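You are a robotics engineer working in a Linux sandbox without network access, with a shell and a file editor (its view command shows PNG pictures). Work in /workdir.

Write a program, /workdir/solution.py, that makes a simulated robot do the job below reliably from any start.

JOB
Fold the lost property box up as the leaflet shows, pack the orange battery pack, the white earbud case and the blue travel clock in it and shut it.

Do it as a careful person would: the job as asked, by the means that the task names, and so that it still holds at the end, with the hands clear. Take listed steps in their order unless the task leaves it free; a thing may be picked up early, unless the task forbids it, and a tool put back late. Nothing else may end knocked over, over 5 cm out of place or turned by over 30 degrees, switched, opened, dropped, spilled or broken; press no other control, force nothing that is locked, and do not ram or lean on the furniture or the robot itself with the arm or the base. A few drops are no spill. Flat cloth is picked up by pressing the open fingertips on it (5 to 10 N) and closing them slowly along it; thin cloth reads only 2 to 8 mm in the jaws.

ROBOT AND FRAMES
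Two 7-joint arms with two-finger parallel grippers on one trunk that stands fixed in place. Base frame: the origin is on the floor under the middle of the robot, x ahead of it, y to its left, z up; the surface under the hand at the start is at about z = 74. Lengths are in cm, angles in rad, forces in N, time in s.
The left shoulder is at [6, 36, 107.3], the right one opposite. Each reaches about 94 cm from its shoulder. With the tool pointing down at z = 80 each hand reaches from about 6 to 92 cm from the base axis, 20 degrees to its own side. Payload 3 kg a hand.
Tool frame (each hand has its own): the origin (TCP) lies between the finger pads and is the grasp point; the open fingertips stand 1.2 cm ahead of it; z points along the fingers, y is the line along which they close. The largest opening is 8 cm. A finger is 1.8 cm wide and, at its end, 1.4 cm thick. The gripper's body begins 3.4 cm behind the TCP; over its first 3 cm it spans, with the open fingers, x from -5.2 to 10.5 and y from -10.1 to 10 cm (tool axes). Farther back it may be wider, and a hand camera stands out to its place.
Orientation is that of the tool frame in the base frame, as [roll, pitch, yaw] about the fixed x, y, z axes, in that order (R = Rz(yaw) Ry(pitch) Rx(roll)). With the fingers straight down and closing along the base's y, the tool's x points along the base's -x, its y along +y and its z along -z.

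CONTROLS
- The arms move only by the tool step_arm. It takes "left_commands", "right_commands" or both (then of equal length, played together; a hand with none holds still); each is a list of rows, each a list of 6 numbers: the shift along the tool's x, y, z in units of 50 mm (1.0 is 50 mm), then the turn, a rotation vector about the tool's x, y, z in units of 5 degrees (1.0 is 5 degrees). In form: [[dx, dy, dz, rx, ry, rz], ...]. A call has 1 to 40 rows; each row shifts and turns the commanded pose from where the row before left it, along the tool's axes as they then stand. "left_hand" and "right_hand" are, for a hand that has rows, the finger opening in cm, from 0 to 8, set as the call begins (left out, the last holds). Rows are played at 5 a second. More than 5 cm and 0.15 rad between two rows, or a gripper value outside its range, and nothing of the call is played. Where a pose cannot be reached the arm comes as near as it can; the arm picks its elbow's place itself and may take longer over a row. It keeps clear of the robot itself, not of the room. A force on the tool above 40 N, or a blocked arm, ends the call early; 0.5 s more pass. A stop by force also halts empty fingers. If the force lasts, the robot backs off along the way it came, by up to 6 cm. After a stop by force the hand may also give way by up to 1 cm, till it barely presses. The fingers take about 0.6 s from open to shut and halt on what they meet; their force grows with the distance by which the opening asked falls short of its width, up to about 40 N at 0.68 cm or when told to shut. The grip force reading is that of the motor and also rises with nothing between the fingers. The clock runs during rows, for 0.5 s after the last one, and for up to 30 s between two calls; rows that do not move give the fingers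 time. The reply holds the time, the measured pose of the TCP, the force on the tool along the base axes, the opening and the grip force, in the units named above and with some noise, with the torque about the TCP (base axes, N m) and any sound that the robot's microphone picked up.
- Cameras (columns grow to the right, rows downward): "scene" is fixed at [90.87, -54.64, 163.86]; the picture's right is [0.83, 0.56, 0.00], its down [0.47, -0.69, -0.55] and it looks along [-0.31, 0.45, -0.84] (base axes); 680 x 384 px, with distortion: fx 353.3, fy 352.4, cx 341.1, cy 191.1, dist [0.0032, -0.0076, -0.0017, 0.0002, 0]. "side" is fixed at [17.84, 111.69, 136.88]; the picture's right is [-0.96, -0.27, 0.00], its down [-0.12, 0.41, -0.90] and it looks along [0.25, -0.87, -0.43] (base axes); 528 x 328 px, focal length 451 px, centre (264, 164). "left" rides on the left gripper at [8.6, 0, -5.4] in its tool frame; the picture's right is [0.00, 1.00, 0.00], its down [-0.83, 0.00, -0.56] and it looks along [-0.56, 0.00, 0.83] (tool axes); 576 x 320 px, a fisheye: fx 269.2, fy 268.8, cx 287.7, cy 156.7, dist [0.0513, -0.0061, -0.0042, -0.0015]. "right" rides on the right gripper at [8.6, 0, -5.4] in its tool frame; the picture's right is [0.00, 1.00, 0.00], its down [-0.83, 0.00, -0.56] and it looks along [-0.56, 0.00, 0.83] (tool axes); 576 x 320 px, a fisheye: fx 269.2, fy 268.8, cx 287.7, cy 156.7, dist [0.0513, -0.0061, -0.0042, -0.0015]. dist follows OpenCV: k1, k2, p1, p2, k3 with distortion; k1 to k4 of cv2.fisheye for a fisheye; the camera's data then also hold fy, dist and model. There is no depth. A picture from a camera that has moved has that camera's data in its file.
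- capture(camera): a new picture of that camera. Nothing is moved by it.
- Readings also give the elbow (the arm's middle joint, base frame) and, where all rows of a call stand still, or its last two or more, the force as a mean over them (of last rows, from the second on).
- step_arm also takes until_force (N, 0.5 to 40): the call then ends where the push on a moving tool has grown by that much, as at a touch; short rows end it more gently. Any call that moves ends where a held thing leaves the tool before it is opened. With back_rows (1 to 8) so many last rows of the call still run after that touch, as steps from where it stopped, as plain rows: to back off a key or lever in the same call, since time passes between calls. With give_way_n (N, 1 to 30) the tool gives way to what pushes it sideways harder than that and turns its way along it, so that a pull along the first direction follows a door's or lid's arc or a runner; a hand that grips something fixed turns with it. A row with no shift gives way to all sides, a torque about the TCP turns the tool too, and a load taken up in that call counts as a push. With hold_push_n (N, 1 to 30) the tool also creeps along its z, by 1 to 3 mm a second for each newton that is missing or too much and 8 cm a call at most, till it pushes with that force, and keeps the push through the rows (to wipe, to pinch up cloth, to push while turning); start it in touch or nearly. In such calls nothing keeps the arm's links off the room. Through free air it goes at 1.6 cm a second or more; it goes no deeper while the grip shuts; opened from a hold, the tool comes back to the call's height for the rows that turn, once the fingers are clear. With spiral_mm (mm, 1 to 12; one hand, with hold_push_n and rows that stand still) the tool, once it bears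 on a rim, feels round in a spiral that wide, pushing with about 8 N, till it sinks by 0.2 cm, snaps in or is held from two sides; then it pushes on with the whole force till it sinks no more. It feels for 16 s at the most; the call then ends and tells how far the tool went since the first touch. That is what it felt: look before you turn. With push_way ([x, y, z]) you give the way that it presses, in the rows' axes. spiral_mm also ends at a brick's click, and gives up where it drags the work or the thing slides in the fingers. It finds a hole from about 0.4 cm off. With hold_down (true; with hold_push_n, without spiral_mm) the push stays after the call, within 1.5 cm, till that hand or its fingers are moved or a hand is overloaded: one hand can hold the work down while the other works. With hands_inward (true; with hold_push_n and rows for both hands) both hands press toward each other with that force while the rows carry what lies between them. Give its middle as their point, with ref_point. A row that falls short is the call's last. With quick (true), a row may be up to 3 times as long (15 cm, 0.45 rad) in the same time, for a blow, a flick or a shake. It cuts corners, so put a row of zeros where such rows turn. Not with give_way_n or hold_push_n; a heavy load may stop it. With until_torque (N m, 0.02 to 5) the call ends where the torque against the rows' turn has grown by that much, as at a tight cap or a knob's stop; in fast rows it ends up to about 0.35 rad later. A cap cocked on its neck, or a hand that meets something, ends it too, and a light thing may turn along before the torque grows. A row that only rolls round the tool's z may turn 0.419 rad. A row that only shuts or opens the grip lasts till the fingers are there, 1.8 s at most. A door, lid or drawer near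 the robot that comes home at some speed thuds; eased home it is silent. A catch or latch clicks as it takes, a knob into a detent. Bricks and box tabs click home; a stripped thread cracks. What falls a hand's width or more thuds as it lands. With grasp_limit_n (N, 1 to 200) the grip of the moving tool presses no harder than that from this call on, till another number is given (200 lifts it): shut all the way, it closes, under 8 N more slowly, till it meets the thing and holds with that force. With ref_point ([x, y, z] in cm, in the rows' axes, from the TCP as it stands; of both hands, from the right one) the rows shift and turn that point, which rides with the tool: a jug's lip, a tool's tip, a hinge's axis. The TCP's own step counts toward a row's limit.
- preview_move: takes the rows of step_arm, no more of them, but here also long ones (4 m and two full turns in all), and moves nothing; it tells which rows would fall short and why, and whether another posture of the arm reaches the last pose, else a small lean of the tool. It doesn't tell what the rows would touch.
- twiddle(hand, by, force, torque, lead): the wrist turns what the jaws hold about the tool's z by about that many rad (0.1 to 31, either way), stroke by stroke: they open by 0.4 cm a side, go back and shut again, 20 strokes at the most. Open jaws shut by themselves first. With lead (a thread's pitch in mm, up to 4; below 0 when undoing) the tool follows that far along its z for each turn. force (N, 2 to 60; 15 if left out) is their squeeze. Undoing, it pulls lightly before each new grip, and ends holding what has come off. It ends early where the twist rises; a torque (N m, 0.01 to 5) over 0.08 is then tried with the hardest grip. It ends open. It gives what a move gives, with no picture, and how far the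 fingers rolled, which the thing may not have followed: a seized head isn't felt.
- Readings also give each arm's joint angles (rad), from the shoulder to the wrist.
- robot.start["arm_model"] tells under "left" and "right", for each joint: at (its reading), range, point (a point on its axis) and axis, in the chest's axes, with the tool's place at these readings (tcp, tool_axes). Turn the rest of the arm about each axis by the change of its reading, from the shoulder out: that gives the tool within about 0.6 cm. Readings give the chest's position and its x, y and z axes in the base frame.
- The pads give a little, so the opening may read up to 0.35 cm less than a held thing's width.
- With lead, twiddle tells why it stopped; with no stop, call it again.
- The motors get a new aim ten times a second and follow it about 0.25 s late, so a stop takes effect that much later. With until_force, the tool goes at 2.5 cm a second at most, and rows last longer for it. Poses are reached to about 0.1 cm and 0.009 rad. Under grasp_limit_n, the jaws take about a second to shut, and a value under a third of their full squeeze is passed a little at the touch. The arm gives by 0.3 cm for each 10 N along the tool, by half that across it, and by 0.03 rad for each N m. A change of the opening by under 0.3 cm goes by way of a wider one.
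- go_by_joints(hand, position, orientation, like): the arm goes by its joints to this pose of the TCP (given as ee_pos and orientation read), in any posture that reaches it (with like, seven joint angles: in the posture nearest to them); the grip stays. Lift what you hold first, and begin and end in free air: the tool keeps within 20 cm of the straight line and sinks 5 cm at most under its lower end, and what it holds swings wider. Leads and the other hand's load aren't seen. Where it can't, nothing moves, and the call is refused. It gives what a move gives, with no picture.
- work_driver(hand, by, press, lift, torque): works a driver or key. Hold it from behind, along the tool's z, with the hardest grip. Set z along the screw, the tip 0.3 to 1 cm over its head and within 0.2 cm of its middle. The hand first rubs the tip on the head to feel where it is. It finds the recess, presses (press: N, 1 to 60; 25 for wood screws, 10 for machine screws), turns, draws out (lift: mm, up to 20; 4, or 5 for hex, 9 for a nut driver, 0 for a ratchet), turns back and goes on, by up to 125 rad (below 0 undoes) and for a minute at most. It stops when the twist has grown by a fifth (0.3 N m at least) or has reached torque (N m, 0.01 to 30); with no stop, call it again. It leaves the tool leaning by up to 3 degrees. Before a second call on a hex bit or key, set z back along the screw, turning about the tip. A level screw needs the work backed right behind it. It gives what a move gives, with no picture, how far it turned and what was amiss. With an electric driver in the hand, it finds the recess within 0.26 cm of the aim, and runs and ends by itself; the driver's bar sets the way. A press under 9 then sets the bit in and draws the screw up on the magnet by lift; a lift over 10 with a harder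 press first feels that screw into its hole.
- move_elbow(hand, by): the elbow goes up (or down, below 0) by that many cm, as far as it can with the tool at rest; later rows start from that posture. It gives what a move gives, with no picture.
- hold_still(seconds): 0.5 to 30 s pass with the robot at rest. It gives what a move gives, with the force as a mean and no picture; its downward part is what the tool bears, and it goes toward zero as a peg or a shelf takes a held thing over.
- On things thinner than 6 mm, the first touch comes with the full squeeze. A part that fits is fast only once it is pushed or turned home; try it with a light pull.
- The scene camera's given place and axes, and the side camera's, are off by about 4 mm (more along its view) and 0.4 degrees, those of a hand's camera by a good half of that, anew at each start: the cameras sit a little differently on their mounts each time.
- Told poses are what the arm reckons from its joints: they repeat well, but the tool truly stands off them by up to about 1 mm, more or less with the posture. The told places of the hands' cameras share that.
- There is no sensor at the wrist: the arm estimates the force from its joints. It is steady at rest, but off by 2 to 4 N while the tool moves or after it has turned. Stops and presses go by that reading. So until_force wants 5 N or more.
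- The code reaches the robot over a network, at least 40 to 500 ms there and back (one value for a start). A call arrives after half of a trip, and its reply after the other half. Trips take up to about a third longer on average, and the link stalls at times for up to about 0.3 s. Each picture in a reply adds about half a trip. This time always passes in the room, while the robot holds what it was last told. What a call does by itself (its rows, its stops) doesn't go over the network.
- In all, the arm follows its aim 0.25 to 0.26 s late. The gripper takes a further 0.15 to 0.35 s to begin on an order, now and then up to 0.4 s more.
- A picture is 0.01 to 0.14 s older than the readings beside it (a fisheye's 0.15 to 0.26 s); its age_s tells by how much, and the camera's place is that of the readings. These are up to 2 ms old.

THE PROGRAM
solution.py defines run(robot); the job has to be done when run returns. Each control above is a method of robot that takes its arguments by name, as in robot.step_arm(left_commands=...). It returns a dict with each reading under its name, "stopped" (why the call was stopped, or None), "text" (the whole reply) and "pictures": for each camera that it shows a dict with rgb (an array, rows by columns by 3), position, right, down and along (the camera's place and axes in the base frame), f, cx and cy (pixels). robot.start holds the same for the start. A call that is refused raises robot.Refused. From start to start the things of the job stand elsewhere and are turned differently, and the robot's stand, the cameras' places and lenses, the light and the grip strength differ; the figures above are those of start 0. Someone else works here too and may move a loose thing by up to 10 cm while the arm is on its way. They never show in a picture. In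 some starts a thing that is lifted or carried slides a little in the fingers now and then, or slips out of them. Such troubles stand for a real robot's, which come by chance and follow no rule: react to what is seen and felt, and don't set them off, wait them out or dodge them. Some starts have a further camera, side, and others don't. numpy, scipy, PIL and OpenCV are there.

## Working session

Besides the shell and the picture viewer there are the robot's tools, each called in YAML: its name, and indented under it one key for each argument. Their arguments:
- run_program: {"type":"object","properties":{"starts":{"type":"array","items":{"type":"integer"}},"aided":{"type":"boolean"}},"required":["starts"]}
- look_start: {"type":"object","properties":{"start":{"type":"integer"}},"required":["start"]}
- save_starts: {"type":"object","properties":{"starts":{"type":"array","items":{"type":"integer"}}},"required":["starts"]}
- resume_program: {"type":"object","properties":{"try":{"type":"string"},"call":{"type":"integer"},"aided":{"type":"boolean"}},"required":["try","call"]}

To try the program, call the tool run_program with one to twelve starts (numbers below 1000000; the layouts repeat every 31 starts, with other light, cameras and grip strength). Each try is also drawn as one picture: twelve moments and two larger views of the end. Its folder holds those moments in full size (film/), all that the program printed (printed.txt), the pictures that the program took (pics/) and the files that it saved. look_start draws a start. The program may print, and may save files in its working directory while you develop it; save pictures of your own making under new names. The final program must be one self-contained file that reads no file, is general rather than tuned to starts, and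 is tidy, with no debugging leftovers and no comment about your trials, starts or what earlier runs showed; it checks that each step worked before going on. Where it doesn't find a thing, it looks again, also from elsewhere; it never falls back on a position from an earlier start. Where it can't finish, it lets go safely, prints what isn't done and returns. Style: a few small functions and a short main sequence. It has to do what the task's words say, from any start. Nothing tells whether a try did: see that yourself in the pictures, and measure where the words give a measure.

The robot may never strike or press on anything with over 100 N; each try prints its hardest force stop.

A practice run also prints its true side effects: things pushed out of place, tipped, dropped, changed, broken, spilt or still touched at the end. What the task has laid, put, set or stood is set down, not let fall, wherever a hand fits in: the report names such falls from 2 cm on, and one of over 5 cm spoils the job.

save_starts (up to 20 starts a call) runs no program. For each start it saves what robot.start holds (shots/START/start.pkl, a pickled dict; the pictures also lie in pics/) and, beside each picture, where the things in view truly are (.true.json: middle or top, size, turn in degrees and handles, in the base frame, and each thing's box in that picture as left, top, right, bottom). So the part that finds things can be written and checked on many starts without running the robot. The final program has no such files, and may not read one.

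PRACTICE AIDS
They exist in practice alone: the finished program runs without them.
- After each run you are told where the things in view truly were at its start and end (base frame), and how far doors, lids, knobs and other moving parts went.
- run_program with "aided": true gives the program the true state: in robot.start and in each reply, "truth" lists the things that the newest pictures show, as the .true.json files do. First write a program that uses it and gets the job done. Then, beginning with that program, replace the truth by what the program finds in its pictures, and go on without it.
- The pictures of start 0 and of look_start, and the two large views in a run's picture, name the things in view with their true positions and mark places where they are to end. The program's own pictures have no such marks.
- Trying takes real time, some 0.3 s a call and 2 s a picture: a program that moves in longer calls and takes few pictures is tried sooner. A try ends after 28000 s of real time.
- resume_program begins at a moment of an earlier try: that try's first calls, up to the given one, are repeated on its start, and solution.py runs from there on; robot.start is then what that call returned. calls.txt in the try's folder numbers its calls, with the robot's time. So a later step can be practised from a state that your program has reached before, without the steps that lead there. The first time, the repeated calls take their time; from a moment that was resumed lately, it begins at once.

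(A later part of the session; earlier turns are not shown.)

run_program:
  starts: [255,256,257,258,259,261,262]
  aided: false

```text
start 255: the program ran to its end; ended at 1046 s after 477 calls; force stops 0; side effects: none; picture: runs/075_start255/film.png
truly, at the start (base frame, cm): lost property box middle [69.6, 15.1, 74.1], turned -173.0 degrees; orange battery pack middle [76.6, -26.3, 75.0], turned -4.0 degrees; lost property box inside top [69.7, 15.0, 74.2], turned -173.0 degrees; white earbud case middle [73.4, -38.3, 75.1], turned -81.0 degrees; blue travel clock middle [63.2, 42.4, 74.9], turned -10.0 degrees; lost property box right front ear middle [56.2, 24.7, 74.1], turned to -0.0 degrees (shut 90.0, open 0.0); lost property box wall top middle [68.0, 28.9, 74.1], turned to -0.0 degrees (shut 90.0, open 0.0); lost property box right side middle [57.5, 13.6, 74.1], turned to 0.0 degrees (shut 90.0, open 0.0); lost property box front wall middle [68.3, 26.1, 74.1], turned to -0.0 degrees (shut 90.0, open 0.0); lost property box inner wall middle [67.6, 31.7, 74.1], turned to -0.0 degrees (shut 90.0, open 0.0); lost property box right back ear middle [58.9, 2.7, 74.1], turned to 0.0 degrees (shut 90.0, open 0.0); lost property box right lid wing middle [61.1, -8.2, 74.1], turned to 0.0 degrees (shut 90.0, open 0.0); lost property box lid flap middle [73.5, -16.7, 74.1], turned to 0.0 degrees (shut 90.0, open 0.0); lost property box left front ear middle [80.4, 27.7, 74.1], turned to -0.0 degrees (shut 90.0, open 0.0); lost property box back wall middle [71.0, 4.1, 74.1], turned to -0.0 degrees (shut 90.0, open 0.0); lost property box left side middle [81.8, 16.6, 74.1], turned to 0.0 degrees (shut 90.0, open 0.0)
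truly, at the end (base frame, cm): lost property box middle [59.1, 16.9, 74.1], turned -178.0 degrees; orange battery pack middle [59.3, 11.8, 75.2], turned 2.0 degrees; lost property box inside top [59.1, 16.8, 74.2], turned -178.0 degrees; white earbud case middle [63.4, 18.8, 75.3], turned 3.0 degrees; blue travel clock middle [54.4, 18.5, 75.1], turned 3.0 degrees; lost property box wall top middle [58.7, 25.2, 79.3], turned to 86.5 degrees (shut 90.0, open 0.0); lost property box lid flap middle [58.7, 24.5, 77.1], turned to 87.6 degrees (shut 90.0, open 0.0); lost property box front wall middle [58.7, 25.4, 76.7], turned to 89.5 degrees (shut 90.0, open 0.0); lost property box back wall middle [59.4, 8.4, 76.7], turned to 87.7 degrees (shut 90.0, open 0.0); lost property box inner wall middle [58.7, 24.9, 76.8], turned to 92.7 degrees (shut 90.0, open 0.0); lost property box left front ear middle [65.4, 25.4, 76.7], turned to 89.6 degrees (shut 90.0, open 0.0); lost property box left back ear middle [66.2, 9.0, 76.7], turned to 89.5 degrees (shut 90.0, open 0.0); lost property box right front ear middle [52.0, 24.9, 76.7], turned to 89.6 degrees (shut 90.0, open 0.0); lost property box right back ear middle [52.6, 8.4, 76.7], turned to 89.5 degrees (shut 90.0, open 0.0); lost property box lid middle [59.1, 16.3, 79.3], turned to 92.2 degrees (shut 90.0, open 0.0); lost property box left lid wing middle [68.1, 17.1, 77.3], turned to 94.7 degrees (shut 90.0, open 0.0)
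truly, parts that move: lost property box right front ear turns from 90 (shut) to 0 (open) degrees: -0 at the start, -36.6 to 141.4 on the way, 89.6 at the end; lost property box wall top turns from 90 (shut) to 0 (open) degrees: -0 at the start, -0 to 99.3 on the way, 86.5 at the end; lost property box right side turns from 90 (shut) to 0 (open) degrees: 0 at the start, 0 to 153.4 on the way, 89.8 at the end; lost property box front wall turns from 90 (shut) to 0 (open) degrees: -0 at the start, -0 to 90.6 on the way, 89.5 at the end; lost property box inner wall turns from 90 (shut) to 0 (open) degrees: -0 at the start, -0 to 106.4 on the way, 92.7 at the end; lost property box right back ear turns from 90 (shut) to 0 (open) degrees: 0 at the start, -42.5 to 158.5 on the way, 89.5 at the end; lost property box right lid wing turns from 90 (shut) to 0 (open) degrees: 0 at the start, 0 to 157.5 on the way, 91.7 at the end; lost property box lid flap turns from 90 (shut) to 0 (open) degrees: 0 at the start, 0 to 119.4 on the way, 87.6 at the end
moving the orange battery pack aside: the orange battery pack is not gripped where it was seen
The box is folded, packed and shut.

start 256: the program ran to its end; ended at 1090 s after 488 calls; force stops 0; side effects: none; picture: runs/075_start256/film.png
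truly, at the start (base frame, cm): lost property box middle [63.1, 13.8, 74.1], turned -173.0 degrees; orange battery pack middle [56.1, -20.5, 75.1], turned -177.0 degrees; lost property box inside top [63.1, 13.7, 74.2], turned -173.0 degrees; white earbud case middle [57.5, -32.8, 75.1], turned 160.0 degrees; blue travel clock middle [73.4, 40.7, 74.9], turned 104.0 degrees; lost property box right front ear middle [49.6, 23.3, 74.1], turned to 0.0 degrees (shut 90.0, open 0.0); lost property box lid flap middle [67.2, -18.0, 74.1], turned to -0.0 degrees (shut 90.0, open 0.0); lost property box right side middle [51.0, 12.2, 74.1], turned to 0.0 degrees (shut 90.0, open 0.0); lost property box lid middle [65.9, -7.8, 74.1], turned to -0.0 degrees (shut 90.0, open 0.0); lost property box front wall middle [61.7, 24.8, 74.1], turned to -0.0 degrees (shut 90.0, open 0.0); lost property box wall top middle [61.3, 27.6, 74.1], turned to -0.0 degrees (shut 90.0, open 0.0); lost property box inner wall middle [61.0, 30.4, 74.1], turned to -0.0 degrees (shut 90.0, open 0.0); lost property box right lid wing middle [54.7, -9.6, 74.1], turned to 0.0 degrees (shut 90.0, open 0.0); lost property box left lid wing middle [77.1, -6.7, 74.1], turned to 0.0 degrees (shut 90.0, open 0.0); lost property box right back ear middle [52.4, 1.3, 74.1], turned to 0.0 degrees (shut 90.0, open 0.0); lost property box back wall middle [64.5, 2.8, 74.1], turned to -0.0 degrees (shut 90.0, open 0.0)
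truly, at the end (base frame, cm): lost property box middle [54.1, 17.1, 74.1], turned -179.0 degrees; orange battery pack middle [54.3, 12.5, 75.2], turned -180.0 degrees; lost property box inside top [54.1, 17.0, 74.2], turned -179.0 degrees; white earbud case middle [58.6, 19.2, 75.3], turned -178.0 degrees; blue travel clock middle [49.3, 19.2, 75.1], turned 91.0 degrees; lost property box wall top middle [54.0, 25.4, 79.3], turned to 85.6 degrees (shut 90.0, open 0.0); lost property box lid flap middle [54.0, 24.8, 77.2], turned to 87.8 degrees (shut 90.0, open 0.0); lost property box front wall middle [53.9, 25.6, 76.7], turned to 89.5 degrees (shut 90.0, open 0.0); lost property box back wall middle [54.3, 8.6, 76.7], turned to 87.7 degrees (shut 90.0, open 0.0); lost property box inner wall middle [54.0, 25.1, 76.8], turned to 93.6 degrees (shut 90.0, open 0.0); lost property box left front ear middle [60.6, 25.5, 76.7], turned to 89.6 degrees (shut 90.0, open 0.0); lost property box left back ear middle [61.1, 9.0, 76.7], turned to 89.5 degrees (shut 90.0, open 0.0); lost property box right front ear middle [47.2, 25.2, 76.7], turned to 89.6 degrees (shut 90.0, open 0.0); lost property box right back ear middle [47.4, 8.8, 76.7], turned to 89.5 degrees (shut 90.0, open 0.0); lost property box lid middle [54.1, 16.6, 79.3], turned to 92.0 degrees (shut 90.0, open 0.0); lost property box left lid wing middle [63.2, 17.2, 77.3], turned to 93.6 degrees (shut 90.0, open 0.0)
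truly, parts that move: lost property box right front ear turns from 90 (shut) to 0 (open) degrees: 0 at the start, -55.3 to 142.6 on the way, 89.6 at the end; lost property box lid flap turns from 90 (shut) to 0 (open) degrees: -0 at the start, -1.9 to 119.8 on the way, 87.8 at the end; lost property box right side turns from 90 (shut) to 0 (open) degrees: 0 at the start, 0 to 157.9 on the way, 89.2 at the end; lost property box lid turns from 90 (shut) to 0 (open) degrees: -0 at the start, -0.8 to 92 on the way, 92 at the end; lost property box front wall turns from 90 (shut) to 0 (open) degrees: -0 at the start, -0 to 90.6 on the way, 89.5 at the end; lost property box wall top turns from 90 (shut) to 0 (open) degrees: -0 at the start, -0.1 to 99.6 on the way, 85.6 at the end; lost property box inner wall turns from 90 (shut) to 0 (open) degrees: -0 at the start, -0 to 108 on the way, 93.6 at the end; lost property box right lid wing turns from 90 (shut) to 0 (open) degrees: 0 at the start, 0 to 158 on the way, 92.4 at the end
The box is folded, packed and shut.

start 257: the program ran to its end; ended at 1204 s after 504 calls; force stops 0; side effects: none; picture: runs/075_start257/film.png
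truly, at the start (base frame, cm): lost property box middle [69.0, 12.4, 74.1], turned 169.0 degrees; orange battery pack middle [62.8, -29.1, 75.0], turned -27.0 degrees; lost property box inside top [69.0, 12.3, 74.2], turned 169.0 degrees; white earbud case middle [75.9, -31.5, 75.1], turned 41.0 degrees; blue travel clock middle [57.3, 37.8, 74.9], turned 130.0 degrees; lost property box right front ear middle [59.1, 25.6, 74.1], turned to -0.0 degrees (shut 90.0, open 0.0); lost property box right side middle [57.0, 14.6, 74.1], turned to 0.0 degrees (shut 90.0, open 0.0); lost property box right lid wing middle [53.9, -7.3, 74.1], turned to 0.0 degrees (shut 90.0, open 0.0); lost property box lid flap middle [63.2, -19.2, 74.1], turned to 0.0 degrees (shut 90.0, open 0.0); lost property box lid middle [65.1, -9.0, 74.1], turned to 0.0 degrees (shut 90.0, open 0.0); lost property box front wall middle [71.1, 23.3, 74.1], turned to -0.0 degrees (shut 90.0, open 0.0); lost property box right back ear middle [55.1, 3.8, 74.1], turned to 0.0 degrees (shut 90.0, open 0.0); lost property box wall top middle [71.6, 26.0, 74.1], turned to -0.0 degrees (shut 90.0, open 0.0); lost property box inner wall middle [72.1, 28.8, 74.1], turned to -0.0 degrees (shut 90.0, open 0.0); lost property box back wall middle [67.0, 1.5, 74.1], turned to -0.0 degrees (shut 90.0, open 0.0); lost property box left lid wing middle [76.1, -11.5, 74.1], turned to 0.0 degrees (shut 90.0, open 0.0)
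truly, at the end (base frame, cm): lost property box middle [59.0, 16.9, 74.1], turned -178.0 degrees; orange battery pack middle [59.2, 12.1, 75.2], turned 2.0 degrees; lost property box inside top [59.0, 16.7, 74.2], turned -178.0 degrees; white earbud case middle [63.5, 19.2, 75.3], turned 2.0 degrees; blue travel clock middle [54.5, 18.8, 75.1], turned 91.0 degrees; lost property box wall top middle [58.7, 25.1, 79.3], turned to 85.9 degrees (shut 90.0, open 0.0); lost property box front wall middle [58.7, 25.3, 76.7], turned to 89.5 degrees (shut 90.0, open 0.0); lost property box back wall middle [59.2, 8.3, 76.7], turned to 87.7 degrees (shut 90.0, open 0.0); lost property box lid flap middle [58.7, 24.5, 77.0], turned to 87.2 degrees (shut 90.0, open 0.0); lost property box inner wall middle [58.7, 24.8, 76.8], turned to 93.3 degrees (shut 90.0, open 0.0); lost property box left front ear middle [65.4, 25.3, 76.7], turned to 89.6 degrees (shut 90.0, open 0.0); lost property box left back ear middle [66.0, 8.8, 76.7], turned to 89.5 degrees (shut 90.0, open 0.0); lost property box right front ear middle [52.0, 24.9, 76.7], turned to 89.6 degrees (shut 90.0, open 0.0); lost property box right back ear middle [52.4, 8.4, 76.7], turned to 89.6 degrees (shut 90.0, open 0.0); lost property box lid middle [59.0, 16.3, 79.2], turned to 92.7 degrees (shut 90.0, open 0.0); lost property box left lid wing middle [68.1, 16.9, 77.2], turned to 94.3 degrees (shut 90.0, open 0.0)
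truly, parts that move: lost property box right front ear turns from 90 (shut) to 0 (open) degrees: -0 at the start, -53.3 to 140.7 on the way, 89.6 at the end; lost property box right side turns from 90 (shut) to 0 (open) degrees: 0 at the start, 0 to 157.3 on the way, 89.3 at the end; lost property box right lid wing turns from 90 (shut) to 0 (open) degrees: 0 at the start, 0 to 158.3 on the way, 92.8 at the end; lost property box lid flap turns from 90 (shut) to 0 (open) degrees: 0 at the start, -1.8 to 118.9 on the way, 87.2 at the end; lost property box lid turns from 90 (shut) to 0 (open) degrees: 0 at the start, -0.8 to 92.7 on the way, 92.7 at the end; lost property box front wall turns from 90 (shut) to 0 (open) degrees: -0 at the start, -1.5 to 90.6 on the way, 89.5 at the end; lost property box right back ear turns from 90 (shut) to 0 (open) degrees: 0 at the start, -57.9 to 157.2 on the way, 89.6 at the end; lost property box wall top turns from 90 (shut) to 0 (open) degrees: -0 at the start, -0.2 to 100.4 on the way, 85.9 at the end
The box is folded, packed and shut.

start 258: the program ran to its end; ended at 1078 s after 497 calls; force stops 0; side effects: none; picture: runs/075_start258/film.png
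truly, at the start (base frame, cm): lost property box middle [60.6, 15.7, 74.1], turned 172.0 degrees; orange battery pack middle [53.5, -36.9, 75.0], turned 149.0 degrees; lost property box inside top [60.6, 15.6, 74.2], turned 172.0 degrees; white earbud case middle [47.0, -24.8, 75.1], turned -121.0 degrees; blue travel clock middle [67.5, 42.2, 74.9], turned 166.0 degrees; lost property box right front ear middle [50.0, 28.4, 74.1], turned to -0.0 degrees (shut 90.0, open 0.0); lost property box right side middle [48.5, 17.3, 74.1], turned to 0.0 degrees (shut 90.0, open 0.0); lost property box front wall middle [62.0, 26.7, 74.1], turned to -0.0 degrees (shut 90.0, open 0.0); lost property box wall top middle [62.4, 29.5, 74.1], turned to -0.0 degrees (shut 90.0, open 0.0); lost property box inner wall middle [62.8, 32.2, 74.1], turned to -0.0 degrees (shut 90.0, open 0.0); lost property box lid flap middle [56.3, -16.1, 74.1], turned to 0.0 degrees (shut 90.0, open 0.0); lost property box left lid wing middle [68.8, -7.8, 74.1], turned to 0.0 degrees (shut 90.0, open 0.0); lost property box lid middle [57.7, -5.9, 74.1], turned to 0.0 degrees (shut 90.0, open 0.0); lost property box right back ear middle [47.0, 6.4, 74.1], turned to 0.0 degrees (shut 90.0, open 0.0); lost property box left front ear middle [74.1, 25.1, 74.1], turned to -0.0 degrees (shut 90.0, open 0.0); lost property box back wall middle [59.1, 4.7, 74.1], turned to -0.0 degrees (shut 90.0, open 0.0)
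truly, at the end (base frame, cm): lost property box middle [53.6, 17.1, 74.1], turned -179.0 degrees; orange battery pack middle [53.7, 12.1, 75.2], turned -179.0 degrees; lost property box inside top [53.6, 17.0, 74.2], turned -179.0 degrees; white earbud case middle [58.1, 18.8, 75.3], turned -179.0 degrees; blue travel clock middle [49.0, 18.8, 75.1], turned -179.0 degrees; lost property box wall top middle [53.4, 25.3, 79.3], turned to 87.1 degrees (shut 90.0, open 0.0); lost property box front wall middle [53.4, 25.6, 76.7], turned to 89.5 degrees (shut 90.0, open 0.0); lost property box back wall middle [53.8, 8.5, 76.7], turned to 87.7 degrees (shut 90.0, open 0.0); lost property box lid flap middle [53.5, 24.7, 76.9], turned to 87.1 degrees (shut 90.0, open 0.0); lost property box inner wall middle [53.5, 25.1, 76.8], turned to 92.1 degrees (shut 90.0, open 0.0); lost property box left front ear middle [60.1, 25.5, 76.6], turned to 89.6 degrees (shut 90.0, open 0.0); lost property box left back ear middle [60.6, 9.0, 76.6], turned to 89.5 degrees (shut 90.0, open 0.0); lost property box right front ear middle [46.7, 25.2, 76.7], turned to 89.6 degrees (shut 90.0, open 0.0); lost property box right back ear middle [46.9, 8.7, 76.7], turned to 89.5 degrees (shut 90.0, open 0.0); lost property box lid middle [53.6, 16.5, 79.2], turned to 92.8 degrees (shut 90.0, open 0.0); lost property box left lid wing middle [62.7, 17.1, 77.2], turned to 93.9 degrees (shut 90.0, open 0.0)
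truly, parts that move: lost property box right front ear turns from 90 (shut) to 0 (open) degrees: -0 at the start, -49.6 to 142.2 on the way, 89.6 at the end; lost property box right side turns from 90 (shut) to 0 (open) degrees: 0 at the start, 0 to 155.9 on the way, 89.3 at the end; lost property box front wall turns from 90 (shut) to 0 (open) degrees: -0 at the start, -0.2 to 90.6 on the way, 89.5 at the end; lost property box wall top turns from 90 (shut) to 0 (open) degrees: -0 at the start, -0 to 100.4 on the way, 87.1 at the end; lost property box inner wall turns from 90 (shut) to 0 (open) degrees: -0 at the start, -0 to 104.2 on the way, 92.1 at the end; lost property box lid flap turns from 90 (shut) to 0 (open) degrees: 0 at the start, -0.1 to 119.6 on the way, 87.1 at the end; lost property box left lid wing turns from 90 (shut) to 0 (open) degrees: 0 at the start, -0.1 to 160.6 on the way, 93.9 at the end; lost property box lid turns from 90 (shut) to 0 (open) degrees: 0 at the start, -1 to 92.8 on the way, 92.8 at the end
The box is folded, packed and shut.

start 259: the program ran to its end; ended at 1058 s after 506 calls; force stops 0; side effects: none; picture: runs/075_start259/film.png
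truly, at the start (base frame, cm): lost property box middle [61.5, 15.2, 74.1], turned 171.0 degrees; orange battery pack middle [52.9, -29.4, 75.0], turned 49.0 degrees; lost property box inside top [61.5, 15.1, 74.2], turned 171.0 degrees; white earbud case middle [73.0, -27.3, 75.1], turned 166.0 degrees; blue travel clock middle [66.1, 40.4, 74.9], turned 88.0 degrees; lost property box front wall middle [63.2, 26.1, 74.1], turned to -0.0 degrees (shut 90.0, open 0.0); lost property box wall top middle [63.7, 28.9, 74.1], turned to -0.0 degrees (shut 90.0, open 0.0); lost property box inner wall middle [64.1, 31.7, 74.1], turned to -0.0 degrees (shut 90.0, open 0.0); lost property box left front ear middle [75.3, 24.3, 74.1], turned to -0.0 degrees (shut 90.0, open 0.0); lost property box right front ear middle [51.2, 28.1, 74.1], turned to -0.0 degrees (shut 90.0, open 0.0); lost property box lid flap middle [56.5, -16.5, 74.1], turned to 0.0 degrees (shut 90.0, open 0.0); lost property box left side middle [73.6, 13.3, 74.1], turned to 0.0 degrees (shut 90.0, open 0.0); lost property box right lid wing middle [46.9, -4.9, 74.1], turned to 0.0 degrees (shut 90.0, open 0.0); lost property box lid middle [58.1, -6.3, 74.1], turned to 0.0 degrees (shut 90.0, open 0.0); lost property box right side middle [49.4, 17.1, 74.1], turned to 0.0 degrees (shut 90.0, open 0.0); lost property box back wall middle [59.8, 4.3, 74.1], turned to -0.0 degrees (shut 90.0, open 0.0)
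truly, at the end (base frame, cm): lost property box middle [58.7, 17.0, 74.1], turned -179.0 degrees; orange battery pack middle [58.9, 12.1, 75.2], turned 1.0 degrees; lost property box inside top [58.7, 16.9, 74.2], turned -179.0 degrees; white earbud case middle [63.2, 18.8, 75.3], turned 179.0 degrees; blue travel clock middle [54.2, 18.8, 75.1], turned 90.0 degrees; lost property box wall top middle [58.6, 25.3, 79.3], turned to 83.9 degrees (shut 90.0, open 0.0); lost property box back wall middle [58.7, 8.4, 76.7], turned to 87.7 degrees (shut 90.0, open 0.0); lost property box lid flap middle [58.6, 24.6, 77.1], turned to 87.5 degrees (shut 90.0, open 0.0); lost property box front wall middle [58.6, 25.5, 76.7], turned to 89.5 degrees (shut 90.0, open 0.0); lost property box inner wall middle [58.6, 25.0, 76.8], turned to 95.2 degrees (shut 90.0, open 0.0); lost property box left front ear middle [65.2, 25.3, 76.7], turned to 89.6 degrees (shut 90.0, open 0.0); lost property box left back ear middle [65.6, 8.8, 76.7], turned to 89.5 degrees (shut 90.0, open 0.0); lost property box right front ear middle [51.9, 25.2, 76.7], turned to 89.6 degrees (shut 90.0, open 0.0); lost property box right back ear middle [51.9, 8.7, 76.7], turned to 89.6 degrees (shut 90.0, open 0.0); lost property box lid middle [58.7, 16.5, 79.3], turned to 92.3 degrees (shut 90.0, open 0.0); lost property box left lid wing middle [67.8, 16.9, 77.2], turned to 93.1 degrees (shut 90.0, open 0.0)
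truly, parts that move: lost property box front wall turns from 90 (shut) to 0 (open) degrees: -0 at the start, -0.3 to 90.6 on the way, 89.5 at the end; lost property box wall top turns from 90 (shut) to 0 (open) degrees: -0 at the start, -0.1 to 100 on the way, 83.9 at the end; lost property box inner wall turns from 90 (shut) to 0 (open) degrees: -0 at the start, -0.1 to 107.8 on the way, 95.2 at the end; lost property box left front ear turns from 90 (shut) to 0 (open) degrees: -0 at the start, -44.3 to 144.3 on the way, 89.6 at the end; lost property box right front ear turns from 90 (shut) to 0 (open) degrees: -0 at the start, -51.8 to 139.8 on the way, 89.6 at the end; lost property box lid flap turns from 90 (shut) to 0 (open) degrees: 0 at the start, -0.6 to 119.5 on the way, 87.5 at the end; lost property box left side turns from 90 (shut) to 0 (open) degrees: 0 at the start, -0.1 to 153.9 on the way, 90 at the end; lost property box right lid wing turns from 90 (shut) to 0 (open) degrees: 0 at the start, 0 to 158 on the way, 92.4 at the end
pack the blue travel clock: the blue travel clock is not gripped where it was seen
The box is folded, packed and shut.

start 261: the program ran to its end; ended at 1182 s after 578 calls; force stops 0; side effects: none; picture: runs/075_start261/film.png
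truly, at the start (base frame, cm): lost property box middle [64.3, 13.1, 74.1], turned 162.0 degrees; orange battery pack middle [60.2, -30.5, 75.0], turned -68.0 degrees; lost property box inside top [64.3, 13.0, 74.2], turned 162.0 degrees; white earbud case middle [73.8, -31.9, 75.1], turned -146.0 degrees; blue travel clock middle [52.0, 36.0, 74.9], turned -6.0 degrees; lost property box right side middle [52.7, 16.9, 74.1], turned to 0.0 degrees (shut 90.0, open 0.0); lost property box right front ear middle [56.3, 27.5, 74.1], turned to -0.0 degrees (shut 90.0, open 0.0); lost property box front wall middle [67.8, 23.6, 74.1], turned to -0.0 degrees (shut 90.0, open 0.0); lost property box wall top middle [68.7, 26.3, 74.1], turned to -0.0 degrees (shut 90.0, open 0.0); lost property box right back ear middle [49.3, 6.5, 74.1], turned to 0.0 degrees (shut 90.0, open 0.0); lost property box inner wall middle [69.6, 28.9, 74.1], turned to -0.0 degrees (shut 90.0, open 0.0); lost property box lid flap middle [54.2, -17.3, 74.1], turned to 0.0 degrees (shut 90.0, open 0.0); lost property box left lid wing middle [68.1, -11.5, 74.1], turned to 0.0 degrees (shut 90.0, open 0.0); lost property box back wall middle [60.8, 2.6, 74.1], turned to -0.0 degrees (shut 90.0, open 0.0); lost property box lid middle [57.4, -7.6, 74.1], turned to 0.0 degrees (shut 90.0, open 0.0); lost property box left side middle [75.9, 9.2, 74.1], turned to 0.0 degrees (shut 90.0, open 0.0)
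truly, at the end (base frame, cm): lost property box middle [58.3, 17.0, 74.1], turned -178.0 degrees; orange battery pack middle [58.4, 12.3, 75.2], turned 1.0 degrees; lost property box inside top [58.3, 16.9, 74.2], turned -178.0 degrees; white earbud case middle [62.8, 19.3, 75.3], turned -179.0 degrees; blue travel clock middle [53.6, 19.0, 75.1], turned 1.0 degrees; lost property box wall top middle [58.0, 25.2, 79.3], turned to 88.2 degrees (shut 90.0, open 0.0); lost property box front wall middle [58.0, 25.5, 76.7], turned to 89.5 degrees (shut 90.0, open 0.0); lost property box lid flap middle [58.1, 24.6, 77.1], turned to 87.4 degrees (shut 90.0, open 0.0); lost property box back wall middle [58.5, 8.4, 76.7], turned to 87.7 degrees (shut 90.0, open 0.0); lost property box inner wall middle [58.1, 24.9, 76.8], turned to 91.0 degrees (shut 90.0, open 0.0); lost property box left front ear middle [64.7, 25.4, 76.7], turned to 89.6 degrees (shut 90.0, open 0.0); lost property box left back ear middle [65.3, 8.9, 76.6], turned to 89.5 degrees (shut 90.0, open 0.0); lost property box right front ear middle [51.4, 25.0, 76.7], turned to 89.6 degrees (shut 90.0, open 0.0); lost property box right back ear middle [51.6, 8.6, 76.7], turned to 89.5 degrees (shut 90.0, open 0.0); lost property box lid middle [58.3, 16.4, 79.3], turned to 92.4 degrees (shut 90.0, open 0.0); lost property box left lid wing middle [67.4, 17.0, 77.2], turned to 93.4 degrees (shut 90.0, open 0.0)
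truly, parts that move: lost property box right side turns from 90 (shut) to 0 (open) degrees: 0 at the start, 0 to 156.1 on the way, 89.6 at the end; lost property box right front ear turns from 90 (shut) to 0 (open) degrees: -0 at the start, -46.7 to 140.1 on the way, 89.6 at the end; lost property box front wall turns from 90 (shut) to 0 (open) degrees: -0 at the start, -0 to 90.6 on the way, 89.5 at the end; lost property box wall top turns from 90 (shut) to 0 (open) degrees: -0 at the start, -0 to 99.5 on the way, 88.2 at the end; lost property box right back ear turns from 90 (shut) to 0 (open) degrees: 0 at the start, -53 to 157.2 on the way, 89.5 at the end; lost property box inner wall turns from 90 (shut) to 0 (open) degrees: -0 at the start, -0 to 99.4 on the way, 91 at the end; lost property box lid flap turns from 90 (shut) to 0 (open) degrees: 0 at the start, -3.5 to 119.6 on the way, 87.4 at the end; lost property box left lid wing turns from 90 (shut) to 0 (open) degrees: 0 at the start, -0.1 to 160.6 on the way, 93.4 at the end
raise the back wall: the wall has slipped in the fingers
pack the orange battery pack: the fingers had no room beside the orange battery pack
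The box is folded, packed and shut.

start 262: the program ran to its end; ended at 1145 s after 490 calls; force stops 0; side effects: none; picture: runs/075_start262/film.png
truly, at the start (base frame, cm): lost property box middle [53.9, -0.4, 74.1], turned -169.0 degrees; orange battery pack middle [48.1, -43.3, 75.0], turned 84.0 degrees; lost property box inside top [53.9, -0.5, 74.2], turned -169.0 degrees; white earbud case middle [63.5, -41.2, 75.1], turned 87.0 degrees; blue travel clock middle [66.2, 21.0, 74.9], turned 47.0 degrees; lost property box lid flap middle [59.9, -31.9, 74.1], turned to 0.0 degrees (shut 90.0, open 0.0); lost property box lid middle [58.0, -21.8, 74.1], turned to 0.0 degrees (shut 90.0, open 0.0); lost property box right lid wing middle [46.9, -24.3, 74.1], turned to 0.0 degrees (shut 90.0, open 0.0); lost property box inner wall middle [50.8, 16.0, 74.1], turned to -0.0 degrees (shut 90.0, open 0.0); lost property box wall top middle [51.3, 13.2, 74.1], turned to -0.0 degrees (shut 90.0, open 0.0); lost property box front wall middle [51.8, 10.5, 74.1], turned to -0.0 degrees (shut 90.0, open 0.0); lost property box left lid wing middle [69.1, -20.0, 74.1], turned to 0.0 degrees (shut 90.0, open 0.0); lost property box left front ear middle [63.8, 12.8, 74.1], turned to -0.0 degrees (shut 90.0, open 0.0); lost property box back wall middle [56.0, -11.3, 74.1], turned to -0.0 degrees (shut 90.0, open 0.0); lost property box right front ear middle [39.8, 8.3, 74.1], turned to -0.0 degrees (shut 90.0, open 0.0); lost property box right back ear middle [44.0, -13.5, 74.1], turned to 0.0 degrees (shut 90.0, open 0.0)
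truly, at the end (base frame, cm): lost property box middle [54.3, 17.1, 74.1], turned -179.0 degrees; orange battery pack middle [54.4, 12.1, 75.2], turned 1.0 degrees; lost property box inside top [54.3, 17.0, 74.2], turned -179.0 degrees; white earbud case middle [58.8, 18.9, 75.3], turned 2.0 degrees; blue travel clock middle [49.5, 18.9, 75.1], turned 91.0 degrees; lost property box wall top middle [54.2, 25.3, 79.3], turned to 86.2 degrees (shut 90.0, open 0.0); lost property box back wall middle [54.4, 8.5, 76.7], turned to 87.7 degrees (shut 90.0, open 0.0); lost property box front wall middle [54.2, 25.6, 76.7], turned to 89.5 degrees (shut 90.0, open 0.0); lost property box lid flap middle [54.2, 24.7, 76.9], turned to 87.1 degrees (shut 90.0, open 0.0); lost property box inner wall middle [54.2, 25.0, 76.8], turned to 93.0 degrees (shut 90.0, open 0.0); lost property box left back ear middle [61.2, 8.9, 76.7], turned to 89.5 degrees (shut 90.0, open 0.0); lost property box left front ear middle [60.9, 25.4, 76.7], turned to 89.6 degrees (shut 90.0, open 0.0); lost property box right back ear middle [47.5, 8.8, 76.7], turned to 89.5 degrees (shut 90.0, open 0.0); lost property box right front ear middle [47.5, 25.2, 76.7], turned to 89.6 degrees (shut 90.0, open 0.0); lost property box lid middle [54.3, 16.5, 79.2], turned to 92.8 degrees (shut 90.0, open 0.0); lost property box left lid wing middle [63.4, 17.0, 77.2], turned to 93.9 degrees (shut 90.0, open 0.0)
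truly, parts that move: lost property box lid flap turns from 90 (shut) to 0 (open) degrees: 0 at the start, -1.3 to 119.4 on the way, 87.1 at the end; lost property box lid turns from 90 (shut) to 0 (open) degrees: 0 at the start, -0.7 to 92.8 on the way, 92.8 at the end; lost property box right lid wing turns from 90 (shut) to 0 (open) degrees: 0 at the start, 0 to 157.1 on the way, 92.2 at the end; lost property box inner wall turns from 90 (shut) to 0 (open) degrees: -0 at the start, -0 to 106.3 on the way, 93 at the end; lost property box wall top turns from 90 (shut) to 0 (open) degrees: -0 at the start, -0 to 99.8 on the way, 86.2 at the end; lost property box front wall turns from 90 (shut) to 0 (open) degrees: -0 at the start, -0 to 90.6 on the way, 89.5 at the end; lost property box left lid wing turns from 90 (shut) to 0 (open) degrees: 0 at the start, -0.1 to 160.3 on the way, 93.9 at the end; lost property box left front ear turns from 90 (shut) to 0 (open) degrees: -0 at the start, -46.8 to 143 on the way, 89.6 at the end
pack the blue travel clock: the blue travel clock is not gripped where it was seen
The box is folded, packed and shut.
```

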